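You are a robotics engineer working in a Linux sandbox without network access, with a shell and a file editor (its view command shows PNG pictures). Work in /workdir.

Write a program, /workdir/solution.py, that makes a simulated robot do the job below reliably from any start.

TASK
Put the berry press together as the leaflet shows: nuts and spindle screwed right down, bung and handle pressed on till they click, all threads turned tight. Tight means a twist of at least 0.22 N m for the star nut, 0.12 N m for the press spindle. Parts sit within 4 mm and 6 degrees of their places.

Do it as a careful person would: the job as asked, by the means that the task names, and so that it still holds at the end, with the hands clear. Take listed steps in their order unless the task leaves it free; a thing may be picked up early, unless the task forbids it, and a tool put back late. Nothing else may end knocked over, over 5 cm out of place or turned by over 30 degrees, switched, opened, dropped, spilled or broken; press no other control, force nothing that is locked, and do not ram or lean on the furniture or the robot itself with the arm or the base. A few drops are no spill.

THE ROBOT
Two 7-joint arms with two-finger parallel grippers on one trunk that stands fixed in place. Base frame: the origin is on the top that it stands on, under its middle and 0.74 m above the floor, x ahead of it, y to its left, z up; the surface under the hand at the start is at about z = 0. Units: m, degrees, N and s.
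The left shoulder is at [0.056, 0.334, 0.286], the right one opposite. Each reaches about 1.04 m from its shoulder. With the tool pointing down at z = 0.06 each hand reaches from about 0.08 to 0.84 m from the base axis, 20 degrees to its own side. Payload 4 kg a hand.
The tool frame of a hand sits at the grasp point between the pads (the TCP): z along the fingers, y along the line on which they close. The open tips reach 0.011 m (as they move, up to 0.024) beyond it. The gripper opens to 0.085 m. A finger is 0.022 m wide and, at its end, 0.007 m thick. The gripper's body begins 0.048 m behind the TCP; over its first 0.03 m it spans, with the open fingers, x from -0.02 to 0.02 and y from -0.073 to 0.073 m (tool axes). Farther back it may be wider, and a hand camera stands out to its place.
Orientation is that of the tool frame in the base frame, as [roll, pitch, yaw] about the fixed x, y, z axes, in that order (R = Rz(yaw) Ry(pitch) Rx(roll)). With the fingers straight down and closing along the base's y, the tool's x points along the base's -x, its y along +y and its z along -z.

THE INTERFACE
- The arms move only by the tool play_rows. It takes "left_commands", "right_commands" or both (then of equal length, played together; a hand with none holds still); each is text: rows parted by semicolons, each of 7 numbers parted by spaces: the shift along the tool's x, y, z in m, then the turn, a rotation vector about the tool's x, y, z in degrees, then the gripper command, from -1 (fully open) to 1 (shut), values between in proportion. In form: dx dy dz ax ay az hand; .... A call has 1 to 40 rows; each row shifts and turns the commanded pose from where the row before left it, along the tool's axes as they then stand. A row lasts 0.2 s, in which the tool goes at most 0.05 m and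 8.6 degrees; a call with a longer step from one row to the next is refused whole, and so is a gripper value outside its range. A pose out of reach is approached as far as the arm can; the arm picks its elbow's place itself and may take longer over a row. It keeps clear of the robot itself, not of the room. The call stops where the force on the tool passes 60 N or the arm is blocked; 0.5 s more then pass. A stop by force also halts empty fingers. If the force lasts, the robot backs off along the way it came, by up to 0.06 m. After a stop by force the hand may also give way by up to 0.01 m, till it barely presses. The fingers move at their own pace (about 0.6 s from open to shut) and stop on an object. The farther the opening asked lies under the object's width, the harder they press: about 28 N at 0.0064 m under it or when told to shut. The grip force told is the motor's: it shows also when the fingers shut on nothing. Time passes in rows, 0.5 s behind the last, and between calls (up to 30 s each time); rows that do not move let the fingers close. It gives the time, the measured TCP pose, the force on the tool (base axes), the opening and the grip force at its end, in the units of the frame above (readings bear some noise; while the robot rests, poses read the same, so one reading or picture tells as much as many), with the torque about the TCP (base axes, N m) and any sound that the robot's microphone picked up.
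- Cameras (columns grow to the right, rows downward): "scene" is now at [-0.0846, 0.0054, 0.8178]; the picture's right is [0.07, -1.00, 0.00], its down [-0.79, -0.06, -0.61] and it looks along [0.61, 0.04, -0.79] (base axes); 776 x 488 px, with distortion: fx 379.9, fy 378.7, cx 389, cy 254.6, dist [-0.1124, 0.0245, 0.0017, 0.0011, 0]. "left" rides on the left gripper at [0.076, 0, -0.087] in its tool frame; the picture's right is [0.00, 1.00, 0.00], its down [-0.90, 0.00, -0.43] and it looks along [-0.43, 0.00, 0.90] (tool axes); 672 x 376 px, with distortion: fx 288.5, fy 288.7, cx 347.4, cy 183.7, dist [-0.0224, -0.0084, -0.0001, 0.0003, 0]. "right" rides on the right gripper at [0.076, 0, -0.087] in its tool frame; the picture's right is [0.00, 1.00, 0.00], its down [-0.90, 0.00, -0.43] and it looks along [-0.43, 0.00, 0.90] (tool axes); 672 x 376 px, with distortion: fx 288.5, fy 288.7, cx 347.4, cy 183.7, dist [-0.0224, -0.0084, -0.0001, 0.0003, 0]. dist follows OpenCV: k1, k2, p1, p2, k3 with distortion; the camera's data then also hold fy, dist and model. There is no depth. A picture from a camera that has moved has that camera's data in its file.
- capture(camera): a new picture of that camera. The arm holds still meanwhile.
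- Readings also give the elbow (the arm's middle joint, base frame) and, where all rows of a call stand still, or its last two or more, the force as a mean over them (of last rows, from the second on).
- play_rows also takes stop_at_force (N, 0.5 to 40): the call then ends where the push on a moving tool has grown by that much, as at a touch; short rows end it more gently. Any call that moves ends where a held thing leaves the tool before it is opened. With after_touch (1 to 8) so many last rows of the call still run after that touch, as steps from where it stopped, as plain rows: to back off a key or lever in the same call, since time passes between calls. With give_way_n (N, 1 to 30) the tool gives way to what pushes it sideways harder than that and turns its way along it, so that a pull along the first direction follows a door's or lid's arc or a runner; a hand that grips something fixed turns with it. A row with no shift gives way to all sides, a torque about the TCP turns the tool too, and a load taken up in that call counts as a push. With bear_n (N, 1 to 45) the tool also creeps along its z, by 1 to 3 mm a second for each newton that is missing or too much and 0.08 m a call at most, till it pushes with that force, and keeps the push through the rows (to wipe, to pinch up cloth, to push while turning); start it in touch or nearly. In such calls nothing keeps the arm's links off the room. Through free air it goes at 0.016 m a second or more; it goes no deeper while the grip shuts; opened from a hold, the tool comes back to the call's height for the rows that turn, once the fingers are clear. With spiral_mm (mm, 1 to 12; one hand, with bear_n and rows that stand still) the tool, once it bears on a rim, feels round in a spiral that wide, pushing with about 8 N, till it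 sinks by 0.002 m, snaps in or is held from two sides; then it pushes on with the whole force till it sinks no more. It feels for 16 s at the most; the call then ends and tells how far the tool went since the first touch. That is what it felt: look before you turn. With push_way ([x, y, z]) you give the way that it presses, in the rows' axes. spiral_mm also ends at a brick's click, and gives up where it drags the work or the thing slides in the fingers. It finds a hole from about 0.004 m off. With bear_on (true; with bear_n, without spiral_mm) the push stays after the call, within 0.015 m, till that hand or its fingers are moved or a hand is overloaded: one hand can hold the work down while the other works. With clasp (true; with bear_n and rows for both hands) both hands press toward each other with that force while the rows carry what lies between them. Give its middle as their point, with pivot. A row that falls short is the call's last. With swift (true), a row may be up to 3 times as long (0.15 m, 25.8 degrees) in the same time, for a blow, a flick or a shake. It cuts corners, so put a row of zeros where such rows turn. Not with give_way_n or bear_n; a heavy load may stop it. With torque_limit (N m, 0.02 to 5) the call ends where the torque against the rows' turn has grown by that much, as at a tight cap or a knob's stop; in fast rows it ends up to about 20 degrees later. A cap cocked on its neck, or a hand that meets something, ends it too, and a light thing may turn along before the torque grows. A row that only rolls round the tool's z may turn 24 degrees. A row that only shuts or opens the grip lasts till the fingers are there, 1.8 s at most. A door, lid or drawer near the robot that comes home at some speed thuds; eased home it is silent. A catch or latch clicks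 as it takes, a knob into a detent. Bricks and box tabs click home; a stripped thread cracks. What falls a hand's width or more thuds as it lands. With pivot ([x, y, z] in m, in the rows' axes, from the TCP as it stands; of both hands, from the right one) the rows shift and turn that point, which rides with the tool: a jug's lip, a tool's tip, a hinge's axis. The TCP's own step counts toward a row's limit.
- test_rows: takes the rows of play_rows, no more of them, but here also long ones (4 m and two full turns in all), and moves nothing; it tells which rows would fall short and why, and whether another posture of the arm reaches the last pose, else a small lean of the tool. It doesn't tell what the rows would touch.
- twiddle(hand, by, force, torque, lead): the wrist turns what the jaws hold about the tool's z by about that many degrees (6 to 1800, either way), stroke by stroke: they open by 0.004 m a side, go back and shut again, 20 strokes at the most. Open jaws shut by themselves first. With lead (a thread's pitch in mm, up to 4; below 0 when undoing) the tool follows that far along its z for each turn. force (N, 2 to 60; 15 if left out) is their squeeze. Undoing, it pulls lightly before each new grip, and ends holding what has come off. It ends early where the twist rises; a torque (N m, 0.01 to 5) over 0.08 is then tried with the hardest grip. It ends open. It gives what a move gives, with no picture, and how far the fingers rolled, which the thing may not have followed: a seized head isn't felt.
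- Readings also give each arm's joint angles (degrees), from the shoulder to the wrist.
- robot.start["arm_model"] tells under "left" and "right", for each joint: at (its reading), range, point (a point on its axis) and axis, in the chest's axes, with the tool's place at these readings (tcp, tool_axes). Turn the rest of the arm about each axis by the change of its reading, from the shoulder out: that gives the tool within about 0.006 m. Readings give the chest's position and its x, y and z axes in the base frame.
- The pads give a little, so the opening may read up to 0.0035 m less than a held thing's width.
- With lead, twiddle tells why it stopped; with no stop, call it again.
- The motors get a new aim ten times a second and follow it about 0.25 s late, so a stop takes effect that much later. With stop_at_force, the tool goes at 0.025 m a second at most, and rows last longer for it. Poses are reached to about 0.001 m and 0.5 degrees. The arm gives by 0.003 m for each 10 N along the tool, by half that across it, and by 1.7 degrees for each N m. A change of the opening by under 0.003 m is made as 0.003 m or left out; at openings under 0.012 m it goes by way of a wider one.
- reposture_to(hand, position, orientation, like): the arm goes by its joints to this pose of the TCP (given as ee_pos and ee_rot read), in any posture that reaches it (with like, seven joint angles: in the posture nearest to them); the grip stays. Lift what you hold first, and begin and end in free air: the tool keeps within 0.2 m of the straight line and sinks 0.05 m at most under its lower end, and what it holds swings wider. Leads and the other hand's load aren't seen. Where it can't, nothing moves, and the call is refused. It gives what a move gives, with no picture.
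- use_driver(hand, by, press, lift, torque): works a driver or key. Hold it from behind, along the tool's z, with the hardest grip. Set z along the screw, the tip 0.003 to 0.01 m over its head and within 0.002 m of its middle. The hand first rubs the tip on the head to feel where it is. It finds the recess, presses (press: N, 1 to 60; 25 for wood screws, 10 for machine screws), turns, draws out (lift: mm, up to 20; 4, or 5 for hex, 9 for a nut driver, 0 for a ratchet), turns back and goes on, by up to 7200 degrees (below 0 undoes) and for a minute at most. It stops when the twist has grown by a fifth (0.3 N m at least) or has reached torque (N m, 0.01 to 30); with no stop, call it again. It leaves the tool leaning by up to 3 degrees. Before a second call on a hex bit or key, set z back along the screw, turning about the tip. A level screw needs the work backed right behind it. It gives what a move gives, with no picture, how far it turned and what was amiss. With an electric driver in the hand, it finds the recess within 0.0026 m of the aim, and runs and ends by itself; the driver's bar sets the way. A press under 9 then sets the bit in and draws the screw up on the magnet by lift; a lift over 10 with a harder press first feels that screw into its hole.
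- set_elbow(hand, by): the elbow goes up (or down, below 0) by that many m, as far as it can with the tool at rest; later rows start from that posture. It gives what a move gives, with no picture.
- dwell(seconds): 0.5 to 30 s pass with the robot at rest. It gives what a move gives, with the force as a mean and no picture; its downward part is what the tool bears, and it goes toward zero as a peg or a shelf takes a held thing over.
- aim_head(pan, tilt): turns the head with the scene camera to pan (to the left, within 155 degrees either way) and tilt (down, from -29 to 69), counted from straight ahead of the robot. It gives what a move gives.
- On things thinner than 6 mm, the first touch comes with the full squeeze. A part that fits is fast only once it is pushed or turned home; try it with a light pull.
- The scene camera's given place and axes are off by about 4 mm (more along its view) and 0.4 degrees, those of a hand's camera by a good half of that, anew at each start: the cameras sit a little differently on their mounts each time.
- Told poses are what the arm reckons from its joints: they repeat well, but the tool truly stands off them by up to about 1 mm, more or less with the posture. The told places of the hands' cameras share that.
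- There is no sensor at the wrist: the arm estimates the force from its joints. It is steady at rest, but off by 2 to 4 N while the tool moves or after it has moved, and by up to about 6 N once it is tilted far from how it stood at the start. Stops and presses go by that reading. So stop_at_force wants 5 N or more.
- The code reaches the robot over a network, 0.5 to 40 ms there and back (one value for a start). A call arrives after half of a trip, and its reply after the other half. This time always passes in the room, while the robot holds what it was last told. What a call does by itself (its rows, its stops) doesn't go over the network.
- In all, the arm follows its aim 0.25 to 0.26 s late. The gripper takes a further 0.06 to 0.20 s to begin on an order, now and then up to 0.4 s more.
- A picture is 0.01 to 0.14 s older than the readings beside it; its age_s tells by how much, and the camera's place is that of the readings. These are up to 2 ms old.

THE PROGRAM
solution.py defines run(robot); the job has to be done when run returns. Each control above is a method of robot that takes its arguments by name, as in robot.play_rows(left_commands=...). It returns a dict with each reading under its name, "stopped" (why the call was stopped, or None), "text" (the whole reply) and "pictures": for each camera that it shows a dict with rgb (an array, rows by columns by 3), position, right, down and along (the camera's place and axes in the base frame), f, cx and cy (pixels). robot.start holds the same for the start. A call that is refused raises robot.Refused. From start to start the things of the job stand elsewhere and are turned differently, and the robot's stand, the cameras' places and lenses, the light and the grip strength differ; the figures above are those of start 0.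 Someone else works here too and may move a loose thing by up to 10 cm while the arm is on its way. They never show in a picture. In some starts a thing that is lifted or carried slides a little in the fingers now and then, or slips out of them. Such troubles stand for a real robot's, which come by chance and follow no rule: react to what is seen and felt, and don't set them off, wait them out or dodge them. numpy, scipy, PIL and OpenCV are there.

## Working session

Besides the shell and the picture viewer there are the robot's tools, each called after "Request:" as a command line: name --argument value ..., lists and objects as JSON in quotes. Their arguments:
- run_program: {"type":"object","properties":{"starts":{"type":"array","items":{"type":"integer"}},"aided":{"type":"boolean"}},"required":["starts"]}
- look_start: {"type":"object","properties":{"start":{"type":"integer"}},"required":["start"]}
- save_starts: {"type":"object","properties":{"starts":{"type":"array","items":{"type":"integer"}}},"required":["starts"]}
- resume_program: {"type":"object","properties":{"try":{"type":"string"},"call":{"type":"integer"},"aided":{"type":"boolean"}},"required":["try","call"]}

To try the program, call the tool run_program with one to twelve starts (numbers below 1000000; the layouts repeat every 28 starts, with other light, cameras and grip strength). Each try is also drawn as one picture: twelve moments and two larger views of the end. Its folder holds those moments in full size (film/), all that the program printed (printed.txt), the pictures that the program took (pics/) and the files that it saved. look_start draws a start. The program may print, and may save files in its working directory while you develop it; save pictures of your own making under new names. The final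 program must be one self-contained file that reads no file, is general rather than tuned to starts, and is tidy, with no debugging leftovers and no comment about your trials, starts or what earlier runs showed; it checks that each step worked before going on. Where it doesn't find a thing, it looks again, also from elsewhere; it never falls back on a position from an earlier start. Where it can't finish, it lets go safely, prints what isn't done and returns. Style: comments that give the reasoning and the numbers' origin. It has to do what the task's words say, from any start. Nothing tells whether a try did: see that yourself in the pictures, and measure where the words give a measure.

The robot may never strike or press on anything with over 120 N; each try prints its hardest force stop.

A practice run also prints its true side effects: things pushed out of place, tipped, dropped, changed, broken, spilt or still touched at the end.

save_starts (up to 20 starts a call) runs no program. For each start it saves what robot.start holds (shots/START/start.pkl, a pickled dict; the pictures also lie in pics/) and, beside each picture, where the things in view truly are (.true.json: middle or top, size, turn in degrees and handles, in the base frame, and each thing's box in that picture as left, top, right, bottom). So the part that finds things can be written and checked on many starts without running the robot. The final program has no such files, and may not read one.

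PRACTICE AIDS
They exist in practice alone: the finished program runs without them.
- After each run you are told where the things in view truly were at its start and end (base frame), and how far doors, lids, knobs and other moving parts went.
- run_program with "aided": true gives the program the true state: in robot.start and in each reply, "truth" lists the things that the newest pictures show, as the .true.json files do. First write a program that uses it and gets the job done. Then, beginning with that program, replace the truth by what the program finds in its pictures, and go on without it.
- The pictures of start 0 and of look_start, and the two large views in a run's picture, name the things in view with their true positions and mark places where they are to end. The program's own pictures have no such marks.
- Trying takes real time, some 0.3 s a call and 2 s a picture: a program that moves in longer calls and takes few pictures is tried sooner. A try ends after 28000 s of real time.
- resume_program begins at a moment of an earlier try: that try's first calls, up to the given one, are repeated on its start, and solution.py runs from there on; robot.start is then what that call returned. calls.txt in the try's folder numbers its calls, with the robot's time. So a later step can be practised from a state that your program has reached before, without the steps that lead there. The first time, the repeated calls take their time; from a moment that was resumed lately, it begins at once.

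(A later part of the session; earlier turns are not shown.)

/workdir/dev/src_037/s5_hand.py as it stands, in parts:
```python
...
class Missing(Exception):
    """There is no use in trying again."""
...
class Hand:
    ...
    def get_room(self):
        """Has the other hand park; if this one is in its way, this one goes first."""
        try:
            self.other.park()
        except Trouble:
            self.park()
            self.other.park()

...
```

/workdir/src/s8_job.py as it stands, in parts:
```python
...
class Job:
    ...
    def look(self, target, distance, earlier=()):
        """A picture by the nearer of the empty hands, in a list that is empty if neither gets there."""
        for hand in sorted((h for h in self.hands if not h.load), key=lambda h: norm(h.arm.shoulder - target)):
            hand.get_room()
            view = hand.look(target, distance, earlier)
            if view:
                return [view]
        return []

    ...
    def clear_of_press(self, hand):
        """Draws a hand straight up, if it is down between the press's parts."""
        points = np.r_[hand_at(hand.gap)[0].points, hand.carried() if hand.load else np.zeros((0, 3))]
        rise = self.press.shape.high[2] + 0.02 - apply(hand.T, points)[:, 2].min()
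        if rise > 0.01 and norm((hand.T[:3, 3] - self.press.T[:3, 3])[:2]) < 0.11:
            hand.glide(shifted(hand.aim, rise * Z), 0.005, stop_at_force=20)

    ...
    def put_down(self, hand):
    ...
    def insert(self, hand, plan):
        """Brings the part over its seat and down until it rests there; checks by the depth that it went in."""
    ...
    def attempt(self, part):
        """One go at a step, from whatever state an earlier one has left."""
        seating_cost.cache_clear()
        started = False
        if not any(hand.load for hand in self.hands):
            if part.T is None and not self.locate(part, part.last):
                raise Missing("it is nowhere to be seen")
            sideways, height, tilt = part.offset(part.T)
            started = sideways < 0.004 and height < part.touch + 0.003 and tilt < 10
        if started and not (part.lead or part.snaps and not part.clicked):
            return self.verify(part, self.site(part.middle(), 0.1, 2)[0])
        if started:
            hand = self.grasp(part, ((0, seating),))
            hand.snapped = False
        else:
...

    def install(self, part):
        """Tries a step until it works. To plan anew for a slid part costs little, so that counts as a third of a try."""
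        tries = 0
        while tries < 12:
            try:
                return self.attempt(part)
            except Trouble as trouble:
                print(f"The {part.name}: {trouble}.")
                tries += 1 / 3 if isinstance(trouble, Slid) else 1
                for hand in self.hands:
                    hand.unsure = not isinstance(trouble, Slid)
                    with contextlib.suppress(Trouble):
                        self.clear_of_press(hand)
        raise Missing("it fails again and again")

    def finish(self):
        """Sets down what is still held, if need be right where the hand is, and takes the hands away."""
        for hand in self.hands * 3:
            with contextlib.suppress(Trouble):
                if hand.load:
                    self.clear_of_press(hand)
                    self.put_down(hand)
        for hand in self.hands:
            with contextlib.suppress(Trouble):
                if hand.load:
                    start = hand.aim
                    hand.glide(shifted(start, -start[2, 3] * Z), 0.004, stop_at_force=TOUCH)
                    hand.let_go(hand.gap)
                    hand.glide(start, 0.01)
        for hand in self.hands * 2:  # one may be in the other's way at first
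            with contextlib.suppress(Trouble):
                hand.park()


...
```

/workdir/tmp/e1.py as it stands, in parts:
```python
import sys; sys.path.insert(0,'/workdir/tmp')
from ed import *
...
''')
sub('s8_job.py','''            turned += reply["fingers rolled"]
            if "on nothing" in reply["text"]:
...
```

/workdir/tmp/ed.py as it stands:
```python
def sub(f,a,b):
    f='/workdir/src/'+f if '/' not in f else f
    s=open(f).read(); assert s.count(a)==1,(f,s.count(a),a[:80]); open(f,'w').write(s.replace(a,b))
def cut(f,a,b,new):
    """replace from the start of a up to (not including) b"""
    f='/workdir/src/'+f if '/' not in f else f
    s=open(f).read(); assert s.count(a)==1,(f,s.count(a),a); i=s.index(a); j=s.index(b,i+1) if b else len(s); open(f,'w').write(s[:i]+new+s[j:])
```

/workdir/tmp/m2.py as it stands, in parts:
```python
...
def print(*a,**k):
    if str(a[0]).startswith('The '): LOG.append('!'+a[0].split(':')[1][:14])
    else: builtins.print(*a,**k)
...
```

Request:
run_program --starts '[462,491,520,553]' --aided true

```text
start 462: the program ran to its end; ended at 665 s after 330 calls; force stops 0; side effects: none; picture: runs/038_start462/film.png
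truly, at the start (base frame, m): berry press base middle [0.527, 0.078, 0.089], turned -142.0 degrees; drain plate middle [0.44, -0.147, 0.024], turned 52.0 degrees; press basket middle [0.341, -0.26, 0.052], turned 52.0 degrees; wooden ram middle [0.331, -0.064, 0.055], turned 46.0 degrees; press yoke middle [0.718, 0.284, 0.02], turned 45.0 degrees; spacer sleeve middle [0.591, 0.303, 0.075], turned 43.0 degrees; spacer sleeve middle [0.642, 0.35, 0.075], turned 43.0 degrees; star nut middle [0.727, 0.156, 0.02], turned 43.0 degrees; star nut middle [0.782, 0.207, 0.02], turned 43.0 degrees; press spindle middle [0.75, 0.439, 0.021], turned 62.0 degrees; press handle middle [0.837, 0.41, 0.021], turned -118.0 degrees; outlet bung middle [0.917, 0.236, 0.009], turned -32.0 degrees; press parts board middle [0.34, -0.164, 0.005], turned 52.0 degrees; berry press leaflet middle [0.297, 0.3, 0.133], turned 37.0 degrees
truly, at the end (base frame, m): berry press base middle [0.551, 0.073, 0.089], turned -125.0 degrees; drain plate middle [0.565, 0.061, 0.037], turned 9.0 degrees; press basket middle [0.341, -0.26, 0.052], turned 52.0 degrees; wooden ram middle [0.331, -0.064, 0.055], turned 46.0 degrees; press yoke middle [0.718, 0.284, 0.02], turned 45.0 degrees; spacer sleeve middle [0.591, 0.303, 0.075], turned 43.0 degrees; spacer sleeve middle [0.642, 0.35, 0.075], turned 43.0 degrees; star nut middle [0.727, 0.156, 0.02], turned 43.0 degrees; star nut middle [0.782, 0.207, 0.02], turned 43.0 degrees; press spindle middle [0.75, 0.439, 0.021], turned 62.0 degrees; press handle middle [0.837, 0.41, 0.021], turned -118.0 degrees; outlet bung middle [0.503, 0.106, 0.046], turned -3.0 degrees
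truly, parts that move: citrus press lever turns from 80 (shut) to 0 (open) degrees: 80 at the start, 80 to 80 on the way, 80 at the end
The bung: it doesn't lie as it was seen before.
The drain plate: the right arm finds no free way.
The drain plate: the right arm finds no free way.
The drain plate: the right arm finds no free way.
The drain plate: the right arm finds no free way.
The drain plate: the right arm finds no free way.
The drain plate: the right arm finds no free way.
The drain plate: the right arm finds no free way.
The drain plate: the right arm finds no free way.
The drain plate: the right arm finds no free way.
The drain plate: the right arm finds no free way.
The drain plate: the right arm finds no free way.
The drain plate: the right arm finds no free way.
Stopped: it fails again and again. Not fitted: drain plate, basket, ram, sleeve, sleeve, yoke, star nut, star nut, spindle, handle.

start 491: the program ran to its end; ended at 529 s after 300 calls; force stops 0; side effects: none; picture: runs/038_start491/film.png
truly, at the start (base frame, m): berry press base middle [0.528, 0.104, 0.089], turned 46.0 degrees; drain plate middle [0.416, -0.127, 0.024], turned 44.0 degrees; press basket middle [0.289, -0.218, 0.052], turned 126.0 degrees; wooden ram middle [0.189, -0.08, 0.055], turned 24.0 degrees; press yoke middle [0.754, 0.243, 0.02], turned 41.0 degrees; spacer sleeve middle [0.62, 0.297, 0.075], turned 37.0 degrees; spacer sleeve middle [0.676, 0.339, 0.075], turned 37.0 degrees; star nut middle [0.739, 0.137, 0.02], turned 37.0 degrees; star nut middle [0.799, 0.182, 0.02], turned 37.0 degrees; press spindle middle [0.718, 0.374, 0.021], turned 105.0 degrees; press handle middle [0.881, 0.371, 0.021], turned -104.0 degrees; outlet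 bung middle [0.895, 0.246, 0.018], turned -65.0 degrees; berry press leaflet middle [0.382, 0.346, 0.133], turned 38.0 degrees; press parts board middle [0.315, -0.129, 0.005], turned 44.0 degrees; press fittings board middle [0.768, 0.283, 0.02], turned 37.0 degrees
truly, at the end (base frame, m): berry press base middle [0.528, 0.104, 0.089], turned 46.0 degrees; drain plate middle [0.326, -0.06, 0.024], turned 61.0 degrees; press basket middle [0.289, -0.218, 0.052], turned 126.0 degrees; wooden ram middle [0.189, -0.08, 0.055], turned 24.0 degrees; press yoke middle [0.754, 0.243, 0.02], turned 41.0 degrees; spacer sleeve middle [0.62, 0.297, 0.075], turned 37.0 degrees; spacer sleeve middle [0.676, 0.339, 0.075], turned 37.0 degrees; star nut middle [0.739, 0.137, 0.02], turned 37.0 degrees; star nut middle [0.799, 0.182, 0.02], turned 37.0 degrees; press spindle middle [0.709, 0.372, 0.021], turned 180.0 degrees; press handle middle [0.881, 0.371, 0.021], turned -104.0 degrees; outlet bung middle [0.57, 0.064, 0.046], turned 135.0 degrees
The drain plate: the right arm finds no free way.
The drain plate: the right arm finds no free way.
The drain plate: the right arm finds no free way.
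The drain plate: the right arm finds no free way.
The drain plate: the right arm finds no free way.
The drain plate: the right arm finds no free way.
The drain plate: the right arm finds no free way.
The drain plate: the right arm finds no free way.
The drain plate: the right arm finds no free way.
The drain plate: the right arm finds no free way.
The drain plate: the right arm finds no free way.
The drain plate: the right arm finds no free way.
Stopped: it fails again and again. Not fitted: drain plate, basket, ram, sleeve, sleeve, yoke, star nut, star nut, spindle, handle.

start 520: the program ran to its end; ended at 1708 s after 607 calls; force stops 0; side effects: none; picture: runs/038_start520/film.png
truly, at the start (base frame, m): berry press base middle [0.509, -0.06, 0.089], turned 19.0 degrees; drain plate middle [0.598, -0.285, 0.024], turned 125.0 degrees; press basket middle [0.378, -0.436, 0.052], turned 73.0 degrees; wooden ram middle [0.363, -0.273, 0.055], turned 87.0 degrees; press yoke middle [0.485, 0.195, 0.02], turned 92.0 degrees; spacer sleeve middle [0.385, 0.115, 0.075], turned 90.0 degrees; spacer sleeve middle [0.385, 0.185, 0.075], turned 90.0 degrees; star nut middle [0.641, 0.182, 0.011], turned -143.0 degrees; star nut middle [0.548, 0.218, 0.02], turned 41.0 degrees; press spindle middle [0.333, 0.235, 0.019], turned -179.0 degrees; press handle middle [0.442, 0.368, 0.021], turned -121.0 degrees; outlet bung middle [0.564, 0.279, 0.018], turned 120.0 degrees; press fittings board middle [0.485, 0.225, 0.02], turned 90.0 degrees; berry press leaflet middle [0.156, -0.029, 0.133], turned 89.0 degrees; press parts board middle [0.472, -0.366, 0.005], turned 89.0 degrees
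truly, at the end (base frame, m): berry press base middle [0.527, -0.059, 0.089], turned 29.0 degrees; drain plate middle [0.52, -0.042, 0.037], turned 168.0 degrees; press basket middle [0.519, -0.041, 0.071], turned 142.0 degrees; wooden ram middle [0.518, -0.043, 0.098], turned 66.0 degrees; press yoke middle [0.519, -0.043, 0.161], turned 29.0 degrees; spacer sleeve middle [0.444, -0.084, 0.084], turned 67.0 degrees; spacer sleeve middle [0.594, -0.002, 0.084], turned 40.0 degrees; star nut middle [0.444, -0.084, 0.177], turned 65.0 degrees; star nut middle [0.593, -0.002, 0.177], turned 52.0 degrees; press spindle middle [0.519, -0.043, 0.19], turned 156.0 degrees; press handle middle [0.519, -0.043, 0.234], turned -151.0 degrees; outlet bung middle [0.555, -0.11, 0.046], turned 164.0 degrees
truly, parts that move: citrus press lever turns from 80 (shut) to 0 (open) degrees: 80 at the start, 80 to 80 on the way, 80 at the end
The drain plate: the press isn't where it was.
The yoke: the press isn't where it was.
The spindle: it has slid in the fingers.
The spindle: the press isn't where it was.
The spindle: it has slid in the fingers.
The press is put together.

start 553: the program ran to its end; ended at 1570 s after 560 calls; force stops 0; side effects: none; picture: runs/038_start553/film.png
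truly, at the start (base frame, m): berry press base middle [0.428, 0.077, 0.089], turned 85.0 degrees; drain plate middle [0.483, -0.287, 0.024], turned 158.0 degrees; press basket middle [0.64, -0.293, 0.05], turned 170.0 degrees; wooden ram middle [0.33, -0.254, 0.053], turned -79.0 degrees; press yoke middle [0.481, 0.359, 0.02], turned 86.0 degrees; spacer sleeve middle [0.372, 0.291, 0.075], turned 84.0 degrees; spacer sleeve middle [0.38, 0.361, 0.075], turned 84.0 degrees; star nut middle [0.649, 0.256, 0.016], turned 81.0 degrees; star nut middle [0.603, 0.343, 0.02], turned 43.0 degrees; press spindle middle [0.367, 0.423, 0.021], turned 140.0 degrees; press handle middle [0.477, 0.508, 0.021], turned -15.0 degrees; outlet bung middle [0.577, 0.443, 0.018], turned -12.0 degrees; press fittings board middle [0.484, 0.389, 0.02], turned 84.0 degrees; berry press leaflet middle [0.167, -0.028, 0.133], turned 89.0 degrees; press parts board middle [0.485, -0.215, 0.005], turned 90.0 degrees
truly, at the end (base frame, m): berry press base middle [0.378, 0.067, 0.089], turned 115.0 degrees; drain plate middle [0.361, 0.058, 0.037], turned -155.0 degrees; press basket middle [0.359, 0.058, 0.071], turned -123.0 degrees; wooden ram middle [0.358, 0.058, 0.098], turned -20.0 degrees; press yoke middle [0.36, 0.06, 0.161], turned 115.0 degrees; spacer sleeve middle [0.325, 0.136, 0.084], turned 83.0 degrees; spacer sleeve middle [0.397, -0.017, 0.084], turned 65.0 degrees; star nut middle [0.397, -0.018, 0.177], turned 25.0 degrees; star nut middle [0.325, 0.137, 0.177], turned -32.0 degrees; press spindle middle [0.36, 0.06, 0.19], turned 113.0 degrees; press handle middle [0.36, 0.06, 0.234], turned -64.0 degrees; outlet bung middle [0.431, 0.092, 0.046], turned -177.0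 degrees
truly, parts that move: citrus press lever turns from 80 (shut) to 0 (open) degrees: 80 at the start, 80 to 80 on the way, 80 at the end
The drain plate: the press isn't where it was.
The yoke: the press isn't where it was.
The spindle: the press isn't where it was.
The press is put together.
```

```bash
cd /workdir; for s in 462 491; do sed -n '/ATTEMPT drain/,$p' runs/038_start$s/log.txt | cut -c1-190 | head -32; echo; done
```

```text
[   398 #171 c 106] ATTEMPT drain plate
[   398 #171 c 107]   pick drain plate ('right', 22, array([ 0. ,  0. , 35.7]), array([ 0.,  0., -1.]), 'lean', 0)
[   405 #176 c 107]   search drain plate r0.01 n1 -> 1.08 mid [ 440.  -146.5   22.9] tilt 0 err [ 0.   0.5 -1.1]
[   405 #176 c 107]   confirm drain plate 1.08 d [-0.1  0.  -0. ] r [0.3 0.2 0.2] mid [ 440.1 -146.6   22.8] tilt 0 err [ 0.1  0.4 -1.2]
[   410 #179 c 107]   closed right 22.1 of 22
[   410 #179 c 107] INJECT 0.06 61 -10
[   414 #182 c 107]   held drain plate 0.96  vs grip d [-0.1 -0.  -0.1] r [ 0.1 -0.  -0. ] mid [ 439.8 -146.8   82. ] tilt 0 err [-0.2  0.2 -1. ]
[   422 #187 c 108]   held drain plate 0.91  vs grip d [-0.1 -0.  -0.1] r [ 0.6 -1.  -0. ] mid [567.6 116.  210.6] tilt 1 err [-0.4 -0.  -0.4]
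[   422 #187 c 108]   locate
[   422 #187 c 111] TROUBLE in locate : the right arm finds no free way
[   422 #187 c 111] ATTEMPT drain plate
[   431 #192 c 112]   HELD2 drain plate 0.96 vs grip d [-0.1  0.   0. ] r [ 0.7 -1.  -0. ] mid [567.7 116.  210.4] tilt 1 err [-0.3 -0.  -0.6]
[   437 #197 c 112]   held drain plate 0.95  vs grip d [-0.1  0.1 -0. ] r [ 0.7 -1.  -0. ] mid [567.6 116.1 210.6] tilt 0 err [-0.4  0.1 -1.4]
[   437 #197 c 112]   locate
[   437 #197 c 116] TROUBLE in locate : the right arm finds no free way
[   437 #197 c 116] ATTEMPT drain plate
[   445 #202 c 116]   HELD2 drain plate 0.95 vs grip d [-0.1  0.  -0.3] r [ 0.7 -1.  -0. ] mid [567.6 116.2 210.8] tilt 0 err [-0.4  0.2 -0.2]
[   452 #207 c 116]   held drain plate 0.94  vs grip d [-0.1  0.1 -0.3] r [ 0.7 -1.1 -0. ] mid [567.7 116.2 210.2] tilt 0 err [-0.3  0.2 -0.8]
[   452 #207 c 117]   locate
[   452 #207 c 120] TROUBLE in locate : the right arm finds no free way
[   452 #207 c 120] ATTEMPT drain plate
[   460 #212 c 121]   HELD2 drain plate 0.96 vs grip d [-0.1  0.1  0. ] r [ 0.7 -1.  -0. ] mid [567.8 116.2 210. ] tilt 0 err [-0.2  0.2 -1. ]
[   466 #217 c 121]   held drain plate 0.95  vs grip d [-0.1  0.1 -0. ] r [ 0.7 -1.  -0. ] mid [567.8 116.2 210. ] tilt 0 err [-0.2  0.2 -1. ]
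[   466 #217 c 121]   locate
[   466 #217 c 124] TROUBLE in locate : the right arm finds no free way
[   466 #217 c 124] ATTEMPT drain plate
[   475 #222 c 125]   HELD2 drain plate 0.97 vs grip d [-0.1  0.1 -0. ] r [ 0.6 -1.  -0. ] mid [567.8 116.2 210. ] tilt 0 err [-0.2  0.2 -1. ]
[   480 #227 c 125]   held drain plate 0.96  vs grip d [-0.1  0.1 -0. ] r [ 0.6 -1.  -0. ] mid [567.8 116.2 210. ] tilt 0 err [-0.2  0.2 -1. ]
[   480 #227 c 125]   locate
[   480 #227 c 129] TROUBLE in locate : the right arm finds no free way
[   480 #227 c 129] ATTEMPT drain plate
[   490 #232 c 129]   HELD2 drain plate 0.95 vs grip d [-0.1  0.1 -0.1] r [ 0.5 -1.  -0.1] mid [567.7 116.2 210.1] tilt 0 err [-0.3  0.2 -0.9]

[   259 #126 c  95] ATTEMPT drain plate
[   259 #126 c  96]   pick drain plate ('right', 22, array([ 0. ,  0. , 35.7]), array([ 0.,  0., -1.]), 'lean', 0)
[   267 #131 c  96]   search drain plate r0.01 n1 -> 1.05 mid [ 416.5 -127.1   23. ] tilt 0 err [ 0.5 -0.1 -1. ]
[   267 #131 c  96]   confirm drain plate 1.04 d [-0.  -0.5 -0. ] r [-0.2 -0.  -0.1] mid [ 416.4 -127.    22.9] tilt 0 err [ 0.4 -0.  -1.1]
[   272 #134 c  96]   closed right 21.7 of 22
[   272 #134 c  96] INJECT 0.03 294 -14
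[   276 #137 c  96]   held drain plate 0.91  vs grip d [-0.2  0.  -0.3] r [-0.1  0.2 -0. ] mid [ 416.6 -126.7   81.9] tilt 0 err [ 0.6 -0.7 -1.1]
[   284 #143 c  97]   held drain plate 0.88  vs grip d [-0.2 -0.  -0.3] r [-0.1  0.1 -0. ] mid [527.3  89.4 210.6] tilt 0 err [ 0.3 -0.6 -1.4]
[   284 #143 c  97]   locate
[   284 #143 c 100] TROUBLE in locate : the right arm finds no free way
[   284 #143 c 100] ATTEMPT drain plate
[   293 #149 c 100]   HELD2 drain plate 0.75 vs grip d [-0.1 -0.  -0.6] r [-0.1  0.1 -0. ] mid [527.4  89.4 210.9] tilt 0 err [ 0.4 -0.6 -1.1]
[   301 #155 c 100]   held drain plate 0.89  vs grip d [-0.1 -0.  -0.7] r [-0.1  0.1 -0. ] mid [527.4  89.4 210.9] tilt 0 err [ 0.4 -0.6 -1.1]
[   301 #155 c 101]   locate
[   301 #155 c 103] TROUBLE in locate : the right arm finds no free way
[   301 #155 c 103] ATTEMPT drain plate
[   310 #161 c 104]   HELD2 drain plate 0.74 vs grip d [-0.1 -0.  -0.7] r [-0.1  0.1 -0. ] mid [527.4  89.4 210.9] tilt 0 err [ 0.4 -0.6 -1.1]
[   318 #167 c 104]   held drain plate 0.89  vs grip d [-0.1 -0.  -0.7] r [-0.1  0.1 -0. ] mid [527.4  89.4 210.9] tilt 0 err [ 0.4 -0.6 -1.1]
[   318 #167 c 104]   locate
[   318 #167 c 107] TROUBLE in locate : the right arm finds no free way
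[   318 #167 c 107] ATTEMPT drain plate
[   327 #173 c 108]   HELD2 drain plate 0.75 vs grip d [-0.1 -0.  -0.6] r [-0.1  0.1 -0. ] mid [527.4  89.4 210.8] tilt 0 err [ 0.4 -0.6 -1.2]
[   334 #179 c 108]   held drain plate 0.90  vs grip d [-0.1 -0.  -0.6] r [-0.1  0.1 -0. ] mid [527.4  89.4 210.9] tilt 0 err [ 0.4 -0.6 -1.1]
[   334 #179 c 108]   locate
[   334 #179 c 111] TROUBLE in locate : the right arm finds no free way
[   334 #179 c 111] ATTEMPT drain plate
[   344 #185 c 112]   HELD2 drain plate 0.76 vs grip d [-0.1 -0.  -0.6] r [-0.1  0.1 -0. ] mid [527.4  89.4 210.9] tilt 0 err [ 0.4 -0.6 -1.1]
[   351 #191 c 112]   held drain plate 0.89  vs grip d [-0.1 -0.  -0.6] r [-0.   0.1 -0.1] mid [527.4  89.5 210.9] tilt 0 err [ 0.4 -0.5 -1.1]
[   351 #191 c 112]   locate
[   351 #191 c 115] TROUBLE in locate : the right arm finds no free way
[   351 #191 c 115] ATTEMPT drain plate
[   361 #197 c 116]   HELD2 drain plate 0.76 vs grip d [-0.1 -0.  -0.6] r [-0.1  0.1 -0. ] mid [527.4  89.4 210.9] tilt 0 err [ 0.4 -0.6 -1.1]
```

```bash
cd /workdir; for s in 520 553; do grep -A14 INJECT runs/038_start$s/log.txt | cut -c1-170 | grep -vE "held|ATTEMPT"; echo; done
```

```text
[   354 #155 c 104] INJECT 0.06 41 -12
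[   364 #163 c 104]   locate
[   386 #176 c 107]   search base r0.23 n3 -> 0.82 mid [528.4 -59.1  87.6] tilt 0 err [ 1.4 -0.1 -1.4]
[   386 #176 c 107] TROUBLE in refit_press : the press isn't where it was
[   406 #182 c 108]   HELD2 drain plate 0.74 vs grip d [-0.4  0.2 -1.8] r [ 0.4 -3.3 -0. ] mid [ 490.8 -503.4  571.2] tilt 25 err [-0.2  0.6  0.2]
[   416 #188 c 108]   press 0.65 d [-1.1 -0.4 -0. ] r [-0.   0.  -0.3] at [517.9 -42.3  -0.9]
[   424 #191 c 108]   press 1.07 d [-0.   0.1 -0. ] r [ 0. -0. -0.] at [517.9 -42.3  -1. ]
[   429 #193 c 109]     play_rows {'stop_at_force': 7} ['stopped in row 18 (right hand): the force on the'] p [519.7 -42.8  57. ] F [-1.1  1.8  1. ] gap 21.6
[   429 #193 c 109]   inserted off 0.6 1.5 0.3 cost 40
[   437 #198 c 109]   seated drain plate n1 1.01 off 0.5 -0.6 0.4 mid [518.4 -42.1  35.5] tilt 0 err [-1.6 -0.1 -1.5]
--
[   647 #309 c 139] INJECT 0.09 78 -5
[   657 #317 c 140]   locate
[   684 #329 c 145]   search base r0.23 n3 -> 0.76 mid [526.9 -59.   87.4] tilt 0 err [-0.1  0.  -1.6]
[   700 #333 c 149]   search base r0.05 n3 -> 0.80 mid [527.1 -58.9  87.4] tilt 0 err [ 0.1  0.1 -1.6]
[   700 #333 c 149] TROUBLE in refit_press : the press isn't where it was
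[   719 #339 c 150]   HELD2 yoke 0.87 vs grip d [-0.2 -0.   0.2] r [0.  0.1 0.1] mid [487.7 508.9 575.6] tilt 25 err [ 0.7  0.9 -0.4]
[   731 #346 c 150]   press 0.80 d [ 0.8 -0.   0.1] r [-0.  -0.   0.2] at [518.5 -41.7  -1.1]
[   733 #349 c 151]   press 0.78 d [ 0.4 -0.5  0. ] r [-0. -0.  0.] at [519.  -42.2  -1. ]
[   738 #351 c 151]     play_rows {'stop_at_force': 7} ['stopped in row 17 (left hand): the force on the '] p [513.3 -45.4 184.5] F [ 1.7  0.2 -0.3] gap 29.9
[   742 #352 c 151]     play_rows {'bear_n': 8, 'spiral_mm': 4} ['stopped in row 2 (left hand): it sank and bears '] p [512.4 -46.6 174.6] F [ 1.   0.5 -1.2] gap 29.9
--
[  1259 #441 c 158] INJECT 0.09 359 -15
[  1263 #444 c 158]   pass_over
[  1278 #454 c 159]   HELD2 spindle 0.94 vs grip d [-0.3  0.2  0.4] r [0.2 0.7 0.7] mid [312.6  96.  138.4] tilt 59 err [1.6 1.  0.4]
[  1283 #457 c 159]   closed left 29.1 of 29
[  1292 #463 c 159]   put_down
[  1306 #468 c 159]     play_rows {'stop_at_force': 7} ['stopped in row 37 (left hand): the force on the '] p [484.6 131.   91.7] F [ 0.9 -1.4  0.6] gap 29.1
[  1309 #470 c 160]   pick spindle ('right', 29, array([ 0. ,  0. , 76.3]), array([ 0.,  0., -1.]), 'lean', 0)
[  1319 #476 c 160]   search spindle r0.01 n1 -> 1.37 mid [484.8 128.7  54. ] tilt 0 err [-0.2 -0.3 -1. ]
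[  1319 #476 c 160]   confirm spindle 1.42 d [-0.4 -1.4  0. ] r [0.9 0.4 0.4] mid [484.3 129.4  54. ] tilt 1 err [-0.7  0.4 -1. ]
[  1324 #479 c 160]   closed right 29.1 of 29

[   234 #119 c  72] INJECT 0.012 208 -4
[   244 #127 c  73]   locate
[   267 #138 c  76]   search base r0.23 n3 -> 1.09 mid [428.9  76.5  87.5] tilt 0 err [ 0.9 -0.5 -1.5]
[   267 #138 c  76] TROUBLE in refit_press : the press isn't where it was
[   286 #144 c  77]   HELD2 drain plate 0.90 vs grip d [ 0.1  0.2 -0.5] r [ 0.2  0.  -0. ] mid [ 491.9 -503.   570. ] tilt 25 err [ 0.9  0.  -1. ]
[   298 #151 c  77]   press 0.68 d [-0.6 -0.  -0. ] r [ 0.  -0.   0.5] at [408.9  78.4  -1. ]
[   306 #154 c  77]   press 0.88 d [ 0.1  0.3 -0. ] r [ 0.  -0.  -0.1] at [409.   78.7  -1. ]
[   312 #156 c  77]     play_rows {'stop_at_force': 7} ['stopped in row 18 (right hand): the force on the'] p [409.6  78.2  56.9] F [ 3.8 -1.9 -2.8] gap 21.8
[   312 #156 c  77]   inserted off 0.4 0.5 0.2 cost 36
[   320 #161 c  78]   seated drain plate n1 1.04 off 0.3 0.0 0.1 mid [409.3  78.5  36. ] tilt 0 err [-0.7  0.5 -1. ]
--
[   533 #273 c 109] INJECT 0.09 163 5
[   542 #280 c 110]   locate
[   569 #292 c 115]   search base r0.23 n3 -> 0.38 mid [378.4  62.1  87.4] tilt 0 err [ 0.4 -4.9 -1.6]
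[   592 #298 c 118]   search base r0.23 n2 -> 0.28 mid [333.7  49.8  87.5] tilt 0 err [-44.3 -17.2  -1.5]
[   604 #304 c 121]   search base r0.23 n2 -> 0.63 mid [378.4  67.8  87.6] tilt 0 err [ 0.4  0.8 -1.4]
[   613 #307 c 125]   search base r0.05 n3 -> 0.66 mid [378.1  67.6  87.7] tilt 0 err [ 0.1  0.6 -1.3]
[   626 #311 c 129]   search base r0.05 n3 -> 0.66 mid [378.2  67.7  87.6] tilt 0 err [ 0.2  0.7 -1.4]
[   626 #311 c 129] TROUBLE in refit_press : the press isn't where it was
[   638 #317 c 130]   HELD2 yoke 0.91 vs grip d [ 0.6 -0.  -0.8] r [-0.   0.2 -0.2] mid [486.5 502.8 575.7] tilt 25 err [ 0.5 -0.2 -0.3]
[   648 #324 c 130]   press 0.86 d [ 0.4 -1.2  0. ] r [ 0.  -0.   0.1] at [361.   58.2  -0.9]
--
[  1188 #434 c 141] INJECT 0.03 75 3
[  1200 #440 c 144] REFUSED reposture_to [163.1 256.5 301. ] it found no way there; nothing moved
[  1202 #442 c 144] REFUSED reposture_to [163.1 256.5 301. ] it found no way there; nothing moved
[  1203 #444 c 144] REFUSED reposture_to [163.1 256.5 301. ] it found no way there; nothing moved
[  1207 #447 c 145]   HELD2 spindle 0.96 vs grip d [ 1.4  0.  -0.1] r [0.2 3.2 0.1] mid [367.9 422.3  81.7] tilt 79 err [ 1.9 -0.7  0.7]
[  1215 #450 c 145]   pass_over
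[  1227 #459 c 145]   HELD2 spindle 0.87 vs grip d [1.7 0.1 0.9] r [0.2 4.4 0.1] mid [521.9 163.8 141. ] tilt 25 err [ 0.9 -1.2  2. ]
[  1233 #462 c 145]   closed right 29.3 of 29
[  1245 #472 c 146]   locate
[  1273 #484 c 153]   search base r0.23 n3 -> 0.77 mid [378.7  66.6  93.1] tilt 0 err [ 0.7 -0.4  4.1]
[  1289 #488 c 160]   search base r0.05 n3 -> 0.66 mid [377.7  69.4  93. ] tilt 0 err [-0.3  2.4  4. ]
```

```bash
cd /workdir; cat > tmp/e2.py <<'E'
import sys; sys.path.insert(0,'/workdir/tmp')
from ed import *
sub('s8_job.py','''            hand.get_room()
            view = hand.look(target, distance, earlier)
''','''            with contextlib.suppress(Trouble):  # if the other can't make way, this one looks past it
                hand.get_room()
            view = hand.look(target, distance, earlier)
''')
cut('s8_job.py','    def install','    def finish','''    def install(self, part):
        """Tries a step until it works. To plan anew for a slid part costs little, so that counts as a third of a try."""
        failures = slides = 0
        while failures + slides / 3 < 12:
            try:
                return self.attempt(part)
            except Trouble as trouble:
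                print(f"The {part.name}: {trouble}.")
                slid = isinstance(trouble, Slid)
                failures, slides = failures + (not slid), slides + slid
            for hand in self.hands:
                hand.unsure = not slid
                with contextlib.suppress(Trouble):
                    self.clear_of_press(hand)
                    if hand.load and not slid and failures % 3 == 0:  # the grip may be at fault, so it starts afresh
                        self.put_down(hand)
        raise Missing(f"the {part.name} fails again and again")

''')
sub('s8_job.py','raise Missing("it is nowhere to be seen")','raise Missing(f"the {part.name} is nowhere to be seen")')
E
python tmp/e2.py; ./mk.sh; tail -12 runs/038_start462/log.txt | cut -c1-170
```

```text
2072 solution.py
[   650 #324 c 156]   held drain plate 1.00  vs grip d [-0.1  0.  -0.1] r [ 0.2 -1.1  0.1] mid [567.5 115.8 210.6] tilt 0 err [-0.5  0.8 -1.4]
[   650 #324 c 156]   locate
[   650 #324 c 160] TROUBLE in locate : the right arm finds no free way
[   650 #324 c 160]   finish
[   650 #324 c 160]   put_down
[   650 #324 c 160] TROUBLE in put_down : there is no place to set it down
[   650 #324 c 160]   put_down
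[   650 #324 c 160] TROUBLE in put_down : there is no place to set it down
[   650 #324 c 160]   put_down
[   650 #324 c 160] TROUBLE in put_down : there is no place to set it down
[   656 #325 c 160]     play_rows {'stop_at_force': 7} ['stopped in row 9 (right hand): the force on the '] p [567.7 116.1 209.7] F [ 1.1 -0.9 -1.9] gap 22.1
[   665 #330 c 160] END
```

Request:
run_program --starts '[462,491,582,613]' --aided true

```text
start 462: the program ran to its end; ended at 1922 s after 684 calls; force stops 0; side effects: none; picture: runs/039_start462/film.png
truly, at the start (base frame, m): berry press base middle [0.527, 0.078, 0.089], turned -142.0 degrees; drain plate middle [0.44, -0.147, 0.024], turned 52.0 degrees; press basket middle [0.341, -0.26, 0.052], turned 52.0 degrees; wooden ram middle [0.331, -0.064, 0.055], turned 46.0 degrees; press yoke middle [0.718, 0.284, 0.02], turned 45.0 degrees; spacer sleeve middle [0.591, 0.303, 0.075], turned 43.0 degrees; spacer sleeve middle [0.642, 0.35, 0.075], turned 43.0 degrees; star nut middle [0.727, 0.156, 0.02], turned 43.0 degrees; star nut middle [0.782, 0.207, 0.02], turned 43.0 degrees; press spindle middle [0.75, 0.439, 0.021], turned 62.0 degrees; press handle middle [0.837, 0.41, 0.021], turned -118.0 degrees; outlet bung middle [0.917, 0.236, 0.009], turned -32.0 degrees; press parts board middle [0.34, -0.164, 0.005], turned 52.0 degrees; berry press leaflet middle [0.297, 0.3, 0.133], turned 37.0 degrees
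truly, at the end (base frame, m): berry press base middle [0.512, 0.091, 0.089], turned -154.0 degrees; drain plate middle [0.519, 0.072, 0.037], turned 108.0 degrees; press basket middle [0.519, 0.074, 0.071], turned 88.0 degrees; wooden ram middle [0.52, 0.074, 0.098], turned 72.0 degrees; press yoke middle [0.52, 0.075, 0.161], turned 26.0 degrees; spacer sleeve middle [0.443, 0.038, 0.084], turned 6.0 degrees; spacer sleeve middle [0.597, 0.112, 0.084], turned 29.0 degrees; star nut middle [0.596, 0.112, 0.177], turned -118.0 degrees; star nut middle [0.444, 0.037, 0.177], turned -8.0 degrees; press spindle middle [0.52, 0.075, 0.19], turned -123.0 degrees; press handle middle [0.52, 0.075, 0.234], turned -155.0 degrees; outlet bung middle [0.487, 0.143, 0.046], turned -81.0 degrees
truly, parts that move: citrus press lever turns from 80 (shut) to 0 (open) degrees: 80 at the start, 80 to 80 on the way, 80 at the end
The bung: it doesn't lie as it was seen before.
The drain plate: the press isn't where it was.
The yoke: the press isn't where it was.
The spindle: it doesn't lie as it was seen before.
The spindle: it doesn't lie as it was seen before.
The spindle: the press isn't where it was.
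The press is put together.

start 491: the program ran to its end; ended at 1150 s after 551 calls; force stops 0; side effects: none; picture: runs/039_start491/film.png
truly, at the start (base frame, m): berry press base middle [0.528, 0.104, 0.089], turned 46.0 degrees; drain plate middle [0.416, -0.127, 0.024], turned 44.0 degrees; press basket middle [0.289, -0.218, 0.052], turned 126.0 degrees; wooden ram middle [0.189, -0.08, 0.055], turned 24.0 degrees; press yoke middle [0.754, 0.243, 0.02], turned 41.0 degrees; spacer sleeve middle [0.62, 0.297, 0.075], turned 37.0 degrees; spacer sleeve middle [0.676, 0.339, 0.075], turned 37.0 degrees; star nut middle [0.739, 0.137, 0.02], turned 37.0 degrees; star nut middle [0.799, 0.182, 0.02], turned 37.0 degrees; press spindle middle [0.718, 0.374, 0.021], turned 105.0 degrees; press handle middle [0.881, 0.371, 0.021], turned -104.0 degrees; outlet bung middle [0.895, 0.246, 0.018], turned -65.0 degrees; berry press leaflet middle [0.382, 0.346, 0.133], turned 38.0 degrees; press parts board middle [0.315, -0.129, 0.005], turned 44.0 degrees; press fittings board middle [0.768, 0.283, 0.02], turned 37.0 degrees
truly, at the end (base frame, m): berry press base middle [0.514, 0.107, 0.089], turned 39.0 degrees; drain plate middle [0.536, 0.107, 0.04], turned 121.0 degrees; press basket middle [0.289, -0.218, 0.052], turned 126.0 degrees; wooden ram middle [0.189, -0.08, 0.055], turned 24.0 degrees; press yoke middle [0.754, 0.243, 0.02], turned 41.0 degrees; spacer sleeve middle [0.62, 0.297, 0.075], turned 37.0 degrees; spacer sleeve middle [0.676, 0.339, 0.075], turned 37.0 degrees; star nut middle [0.739, 0.137, 0.02], turned 37.0 degrees; star nut middle [0.799, 0.182, 0.02], turned 37.0 degrees; press spindle middle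 [0.708, 0.372, 0.021], turned -180.0 degrees; press handle middle [0.881, 0.371, 0.021], turned -104.0 degrees; outlet bung middle [0.55, 0.062, 0.046], turned 117.0 degrees
The drain plate: it has left the fingers.
The drain plate: it doesn't lie as it was seen before.
The drain plate: it doesn't lie as it was seen before.
The drain plate: it doesn't lie as it was seen before.
The drain plate: it doesn't lie as it was seen before.
The drain plate: it doesn't lie as it was seen before.
The drain plate: it doesn't lie as it was seen before.
The drain plate: it doesn't lie as it was seen before.
The drain plate: it doesn't lie as it was seen before.
The drain plate: it doesn't lie as it was seen before.
The drain plate: it doesn't lie as it was seen before.
The drain plate: it doesn't lie as it was seen before.
Stopped: the drain plate fails again and again. Not fitted: drain plate, basket, ram, sleeve, sleeve, yoke, star nut, star nut, spindle, handle.

start 582: the program ran to its end; ended at 1702 s after 609 calls; force stops 0; side effects: none; picture: runs/039_start582/film.png
truly, at the start (base frame, m): berry press base middle [0.492, 0.119, 0.089], turned 45.0 degrees; drain plate middle [0.42, -0.14, 0.024], turned 43.0 degrees; press basket middle [0.323, -0.27, 0.052], turned 42.0 degrees; wooden ram middle [0.266, -0.111, 0.055], turned -115.0 degrees; press yoke middle [0.717, 0.279, 0.02], turned 51.0 degrees; spacer sleeve middle [0.589, 0.284, 0.075], turned 49.0 degrees; spacer sleeve middle [0.635, 0.337, 0.075], turned 49.0 degrees; star nut middle [0.741, 0.153, 0.02], turned 49.0 degrees; star nut middle [0.791, 0.236, 0.02], turned -167.0 degrees; press spindle middle [0.674, 0.417, 0.021], turned -156.0 degrees; press handle middle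 [0.813, 0.409, 0.021], turned -56.0 degrees; outlet bung middle [0.859, 0.26, 0.018], turned 84.0 degrees; press parts board middle [0.318, -0.141, 0.005], turned 43.0 degrees; berry press leaflet middle [0.273, 0.199, 0.133], turned 43.0 degrees; press fittings board middle [0.737, 0.302, 0.02], turned 49.0 degrees; citrus press lever middle [0.772, 0.786, 0.386], turned to 80.0 degrees (shut 80.0, open 0.0)
truly, at the end (base frame, m): berry press base middle [0.492, 0.119, 0.089], turned 45.0 degrees; drain plate middle [0.479, 0.132, 0.037], turned 81.0 degrees; press basket middle [0.478, 0.133, 0.071], turned 86.0 degrees; wooden ram middle [0.478, 0.133, 0.098], turned -71.0 degrees; press yoke middle [0.479, 0.132, 0.161], turned 45.0 degrees; spacer sleeve middle [0.539, 0.191, 0.084], turned 33.0 degrees; spacer sleeve middle [0.418, 0.073, 0.084], turned 14.0 degrees; star nut middle [0.539, 0.192, 0.177], turned -106.0 degrees; star nut middle [0.418, 0.072, 0.177], turned 76.0 degrees; press spindle middle [0.479, 0.132, 0.19], turned -3.0 degrees; press handle middle [0.479, 0.132, 0.234], turned -135.0 degrees; outlet bung middle [0.533, 0.078, 0.046], turned -88.0 degrees
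truly, parts that move: citrus press lever turns from 80 (shut) to 0 (open) degrees: 80 at the start, 80 to 80 on the way, 80 at the end
The drain plate: the press isn't where it was.
The yoke: the press isn't where it was.
The spindle: it has slid in the fingers.
The spindle: the press isn't where it was.
The handle: the fingers have closed to 0 mm, not 24.
The press is put together.

start 613: the program ran to its end; ended at 1604 s after 591 calls; force stops 0; side effects: none; picture: runs/039_start613/film.png
truly, at the start (base frame, m): berry press base middle [0.49, -0.01, 0.089], turned 5.0 degrees; drain plate middle [0.554, -0.222, 0.024], turned 101.0 degrees; press basket middle [0.542, -0.381, 0.052], turned -24.0 degrees; wooden ram middle [0.369, -0.311, 0.055], turned -74.0 degrees; press yoke middle [0.485, 0.245, 0.02], turned 92.0 degrees; spacer sleeve middle [0.385, 0.165, 0.075], turned 90.0 degrees; spacer sleeve middle [0.385, 0.235, 0.075], turned 90.0 degrees; star nut middle [0.595, 0.17, 0.02], turned 43.0 degrees; star nut middle [0.585, 0.24, 0.02], turned 90.0 degrees; press spindle middle [0.345, 0.279, 0.015], turned -109.0 degrees; press handle middle [0.466, 0.437, 0.018], turned 69.0 degrees; outlet bung middle [0.555, 0.313, 0.018], turned 164.0 degrees; press fittings board middle [0.485, 0.275, 0.02], turned 90.0 degrees; berry press leaflet middle [0.165, -0.036, 0.133], turned 93.0 degrees; press parts board middle [0.501, -0.309, 0.005], turned 101.0 degrees
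truly, at the end (base frame, m): berry press base middle [0.49, -0.01, 0.089], turned 5.0 degrees; drain plate middle [0.489, 0.009, 0.037], turned 153.0 degrees; press basket middle [0.488, 0.009, 0.071], turned 65.0 degrees; wooden ram middle [0.487, 0.009, 0.098], turned 50.0 degrees; press yoke middle [0.489, 0.009, 0.161], turned -175.0 degrees; spacer sleeve middle [0.403, 0.001, 0.084], turned 73.0 degrees; spacer sleeve middle [0.573, 0.015, 0.084], turned 52.0 degrees; star nut middle [0.573, 0.016, 0.177], turned -78.0 degrees; star nut middle [0.404, 0.001, 0.177], turned 41.0 degrees; press spindle middle [0.489, 0.009, 0.19], turned -44.0 degrees; press handle middle [0.489, 0.009, 0.234], turned -175.0 degrees; outlet bung middle [0.495, -0.068, 0.046], turned 110.0 degrees
truly, parts that move: citrus press lever turns from 80 (shut) to 0 (open) degrees: 80 at the start, 80 to 80 on the way, 80 at the end
The drain plate: the press isn't where it was.
The yoke: the press isn't where it was.
The spindle: it has slid in the fingers.
The spindle: the press isn't where it was.
The handle: it has left the fingers.
The press is put together.
```

```bash
cd /workdir; sed -n '/ATTEMPT drain/,$p' runs/039_start491/log.txt | cut -c1-170 | head -60
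```

```text
[   257 #126 c  95] ATTEMPT drain plate
[   257 #126 c  96]   pick drain plate ('right', 22, array([ 0. ,  0. , 35.7]), array([ 0.,  0., -1.]), 'lean', 0)
[   265 #131 c  96]   search drain plate r0.01 n1 -> 1.01 mid [ 416.3 -126.9   22.9] tilt 0 err [ 0.3  0.1 -1.1]
[   265 #131 c  96]   confirm drain plate 1.01 d [-0.4 -0.3 -0.1] r [-0.3 -0.1 -0.8] mid [ 416.2 -126.8   22.8] tilt 0 err [ 0.2  0.2 -1.2]
[   270 #134 c  96]   closed right 22.0 of 22
[   270 #134 c  96] INJECT 0.06 164 -8
[   274 #137 c  96]   held drain plate 0.93  vs grip d [-0.3 -0.  -0.3] r [ 0.1 -0.3 -0. ] mid [ 416.3 -126.8   82.2] tilt 0 err [ 0.3  0.2 -0.8]
[   279 #139 c  97]     reposture_to {'hand': 'right', 'position': [0.4567202991646208, 0.13285968705066606, 0.23153722492397708], 'orientation': [179.88263017889406, -0.
[   279 #139 c  97] TROUBLE in insert : it has left the fingers
[   279 #139 c  97] ATTEMPT drain plate
[   279 #139 c  97]   locate
[   299 #150 c  97]   seated drain plate n3 0.02 off 0.3 -0.1 0.1 mid [456.4 133.1  36. ] tilt 0 err [-79.6  27.1  -4. ]
[   314 #159 c  99]   search drain plate r0.19 n3 -> 0.72 mid [536.1 107.7  35.2] tilt 153 err [ 0.1  1.7 -4.8]
[   319 #162 c 100]   search drain plate r0.03 n3 -> 0.72 mid [536.2 107.6  35.2] tilt 153 err [ 0.2  1.6 -4.8]
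[   326 #165 c 101]   search drain plate r0.03 n3 -> 0.71 mid [535.5 106.5  35. ] tilt 153 err [-0.5  0.5 -5. ]
[   326 #165 c 109]   pick drain plate ('right', 6, array([67.9,  0. ,  3. ]), array([-1.,  0.,  0.]), 'lean', 73)
[   349 #173 c 110]   search drain plate r0.04 n1 -> 0.27 mid [538.4 131.7  34.5] tilt 153 err [ 2.4 25.7 -5.5]
[   349 #173 c 110] TROUBLE in confirm : it doesn't lie as it was seen before
[   349 #173 c 110] ATTEMPT drain plate
[   349 #173 c 110]   locate
[   372 #186 c 111]   seated drain plate n3 0.04 off 0.2 0.0 0.1 mid [456.6 133.2  36.1] tilt 0 err [-79.4  27.2  -3.9]
[   390 #195 c 113]   search drain plate r0.19 n3 -> 0.78 mid [536.2 106.8  35. ] tilt 153 err [ 0.2  0.8 -5. ]
[   398 #199 c 114]   search drain plate r0.03 n3 -> 0.61 mid [534.3 106.9  34.7] tilt 153 err [-1.7  0.9 -5.3]
[   405 #203 c 115]   search drain plate r0.03 n3 -> 0.64 mid [535.6 106.9  35.2] tilt 153 err [-0.4  0.9 -4.8]
[   405 #203 c 125]   pick drain plate ('right', 6, array([56. , 14.9,  3. ]), array([-0., -1.,  0.]), 'lean', 73)
[   433 #212 c 126]   search drain plate r0.04 n1 -> 0.45 mid [523.7 142.3  34.4] tilt 153 err [-12.3  36.3  -5.6]
[   433 #212 c 126] TROUBLE in confirm : it doesn't lie as it was seen before
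[   433 #212 c 126] ATTEMPT drain plate
[   433 #212 c 126]   locate
[   458 #225 c 127]   seated drain plate n3 0.05 off 0.1 -0.4 0.1 mid [456.8 133.   35.7] tilt 0 err [-79.2  27.   -4.3]
[   475 #234 c 129]   search drain plate r0.19 n3 -> 0.75 mid [536.3 106.6  35.1] tilt 153 err [ 0.3  0.6 -4.9]
[   483 #238 c 130]   search drain plate r0.03 n3 -> 0.62 mid [535.1 106.4  34.9] tilt 153 err [-0.9  0.4 -5.1]
[   490 #242 c 131]   search drain plate r0.03 n3 -> 0.67 mid [536.  106.8  35.6] tilt 153 err [-0.   0.8 -4.4]
[   490 #242 c 137]   pick drain plate ('right', 6, array([67.9,  0. ,  3. ]), array([-1.,  0.,  0.]), 'lean', 73)
[   512 #250 c 138]   search drain plate r0.04 n1 -> 0.46 mid [523.6 132.3  34.5] tilt 153 err [-12.4  26.3  -5.5]
[   512 #250 c 138] TROUBLE in confirm : it doesn't lie as it was seen before
[   512 #250 c 138] ATTEMPT drain plate
[   512 #250 c 138]   locate
[   536 #263 c 139]   seated drain plate n3 0.05 off 0.0 -0.3 0.0 mid [456.7 133.   35.7] tilt 0 err [-79.3  27.   -4.3]
[   553 #272 c 141]   search drain plate r0.19 n3 -> 0.74 mid [536.2 106.9  35.1] tilt 153 err [ 0.2  0.9 -4.9]
[   561 #276 c 142]   search drain plate r0.03 n3 -> 0.62 mid [534.5 107.2  34.7] tilt 153 err [-1.5  0.2 -5.3]
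[   568 #280 c 143]   search drain plate r0.03 n3 -> 0.66 mid [535.8 107.1  35.4] tilt 153 err [-0.2  0.1 -4.6]
[   568 #280 c 148]   pick drain plate ('right', 6, array([56. , 14.9,  3. ]), array([-0., -1.,  0.]), 'lean', 85)
[   590 #288 c 149]   search drain plate r0.04 n1 -> 0.46 mid [535.9 128.7  34.4] tilt 153 err [-0.1 21.7 -5.6]
[   590 #288 c 149] TROUBLE in confirm : it doesn't lie as it was seen before
[   590 #288 c 149] ATTEMPT drain plate
[   590 #288 c 149]   locate
[   616 #301 c 150]   seated drain plate n3 0.05 off 0.1 -0.4 0.2 mid [456.6 133.   35.6] tilt 0 err [-79.4  26.   -4.4]
[   633 #310 c 152]   search drain plate r0.19 n3 -> 0.74 mid [536.2 107.1  35.2] tilt 153 err [ 0.2  0.1 -4.8]
[   641 #314 c 153]   search drain plate r0.03 n3 -> 0.59 mid [535.3 107.3  35. ] tilt 153 err [-0.7  0.3 -5. ]
[   648 #318 c 154]   search drain plate r0.03 n3 -> 0.67 mid [535.9 107.2  35.6] tilt 153 err [-0.1  0.2 -4.4]
[   648 #318 c 162]   pick drain plate ('right', 6, array([67.9,  0. ,  3. ]), array([-1.,  0.,  0.]), 'lean', 73)
[   674 #326 c 162]   search drain plate r0.04 n1 -> 0.34 mid [539.1 134.8  34.6] tilt 153 err [ 3.1 27.8 -5.4]
[   674 #326 c 162] TROUBLE in confirm : it doesn't lie as it was seen before
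[   674 #326 c 162] ATTEMPT drain plate
[   674 #326 c 162]   locate
[   698 #339 c 163]   seated drain plate n3 0.05 off 0.1 -0.3 0.1 mid [456.7 133.1  35.7] tilt 0 err [-79.3  26.1  -4.3]
[   715 #348 c 165]   search drain plate r0.19 n3 -> 0.81 mid [536.4 106.9  35.1] tilt 153 err [ 0.4 -0.1 -4.9]
[   715 #348 c 170]   pick drain plate ('right', 6, array([67.9,  0. ,  3. ]), array([-1.,  0.,  0.]), 'lean', 73)
[   736 #356 c 171]   search drain plate r0.04 n1 -> 0.35 mid [544.6 144.   34.5] tilt 153 err [ 8.6 37.  -5.5]
```

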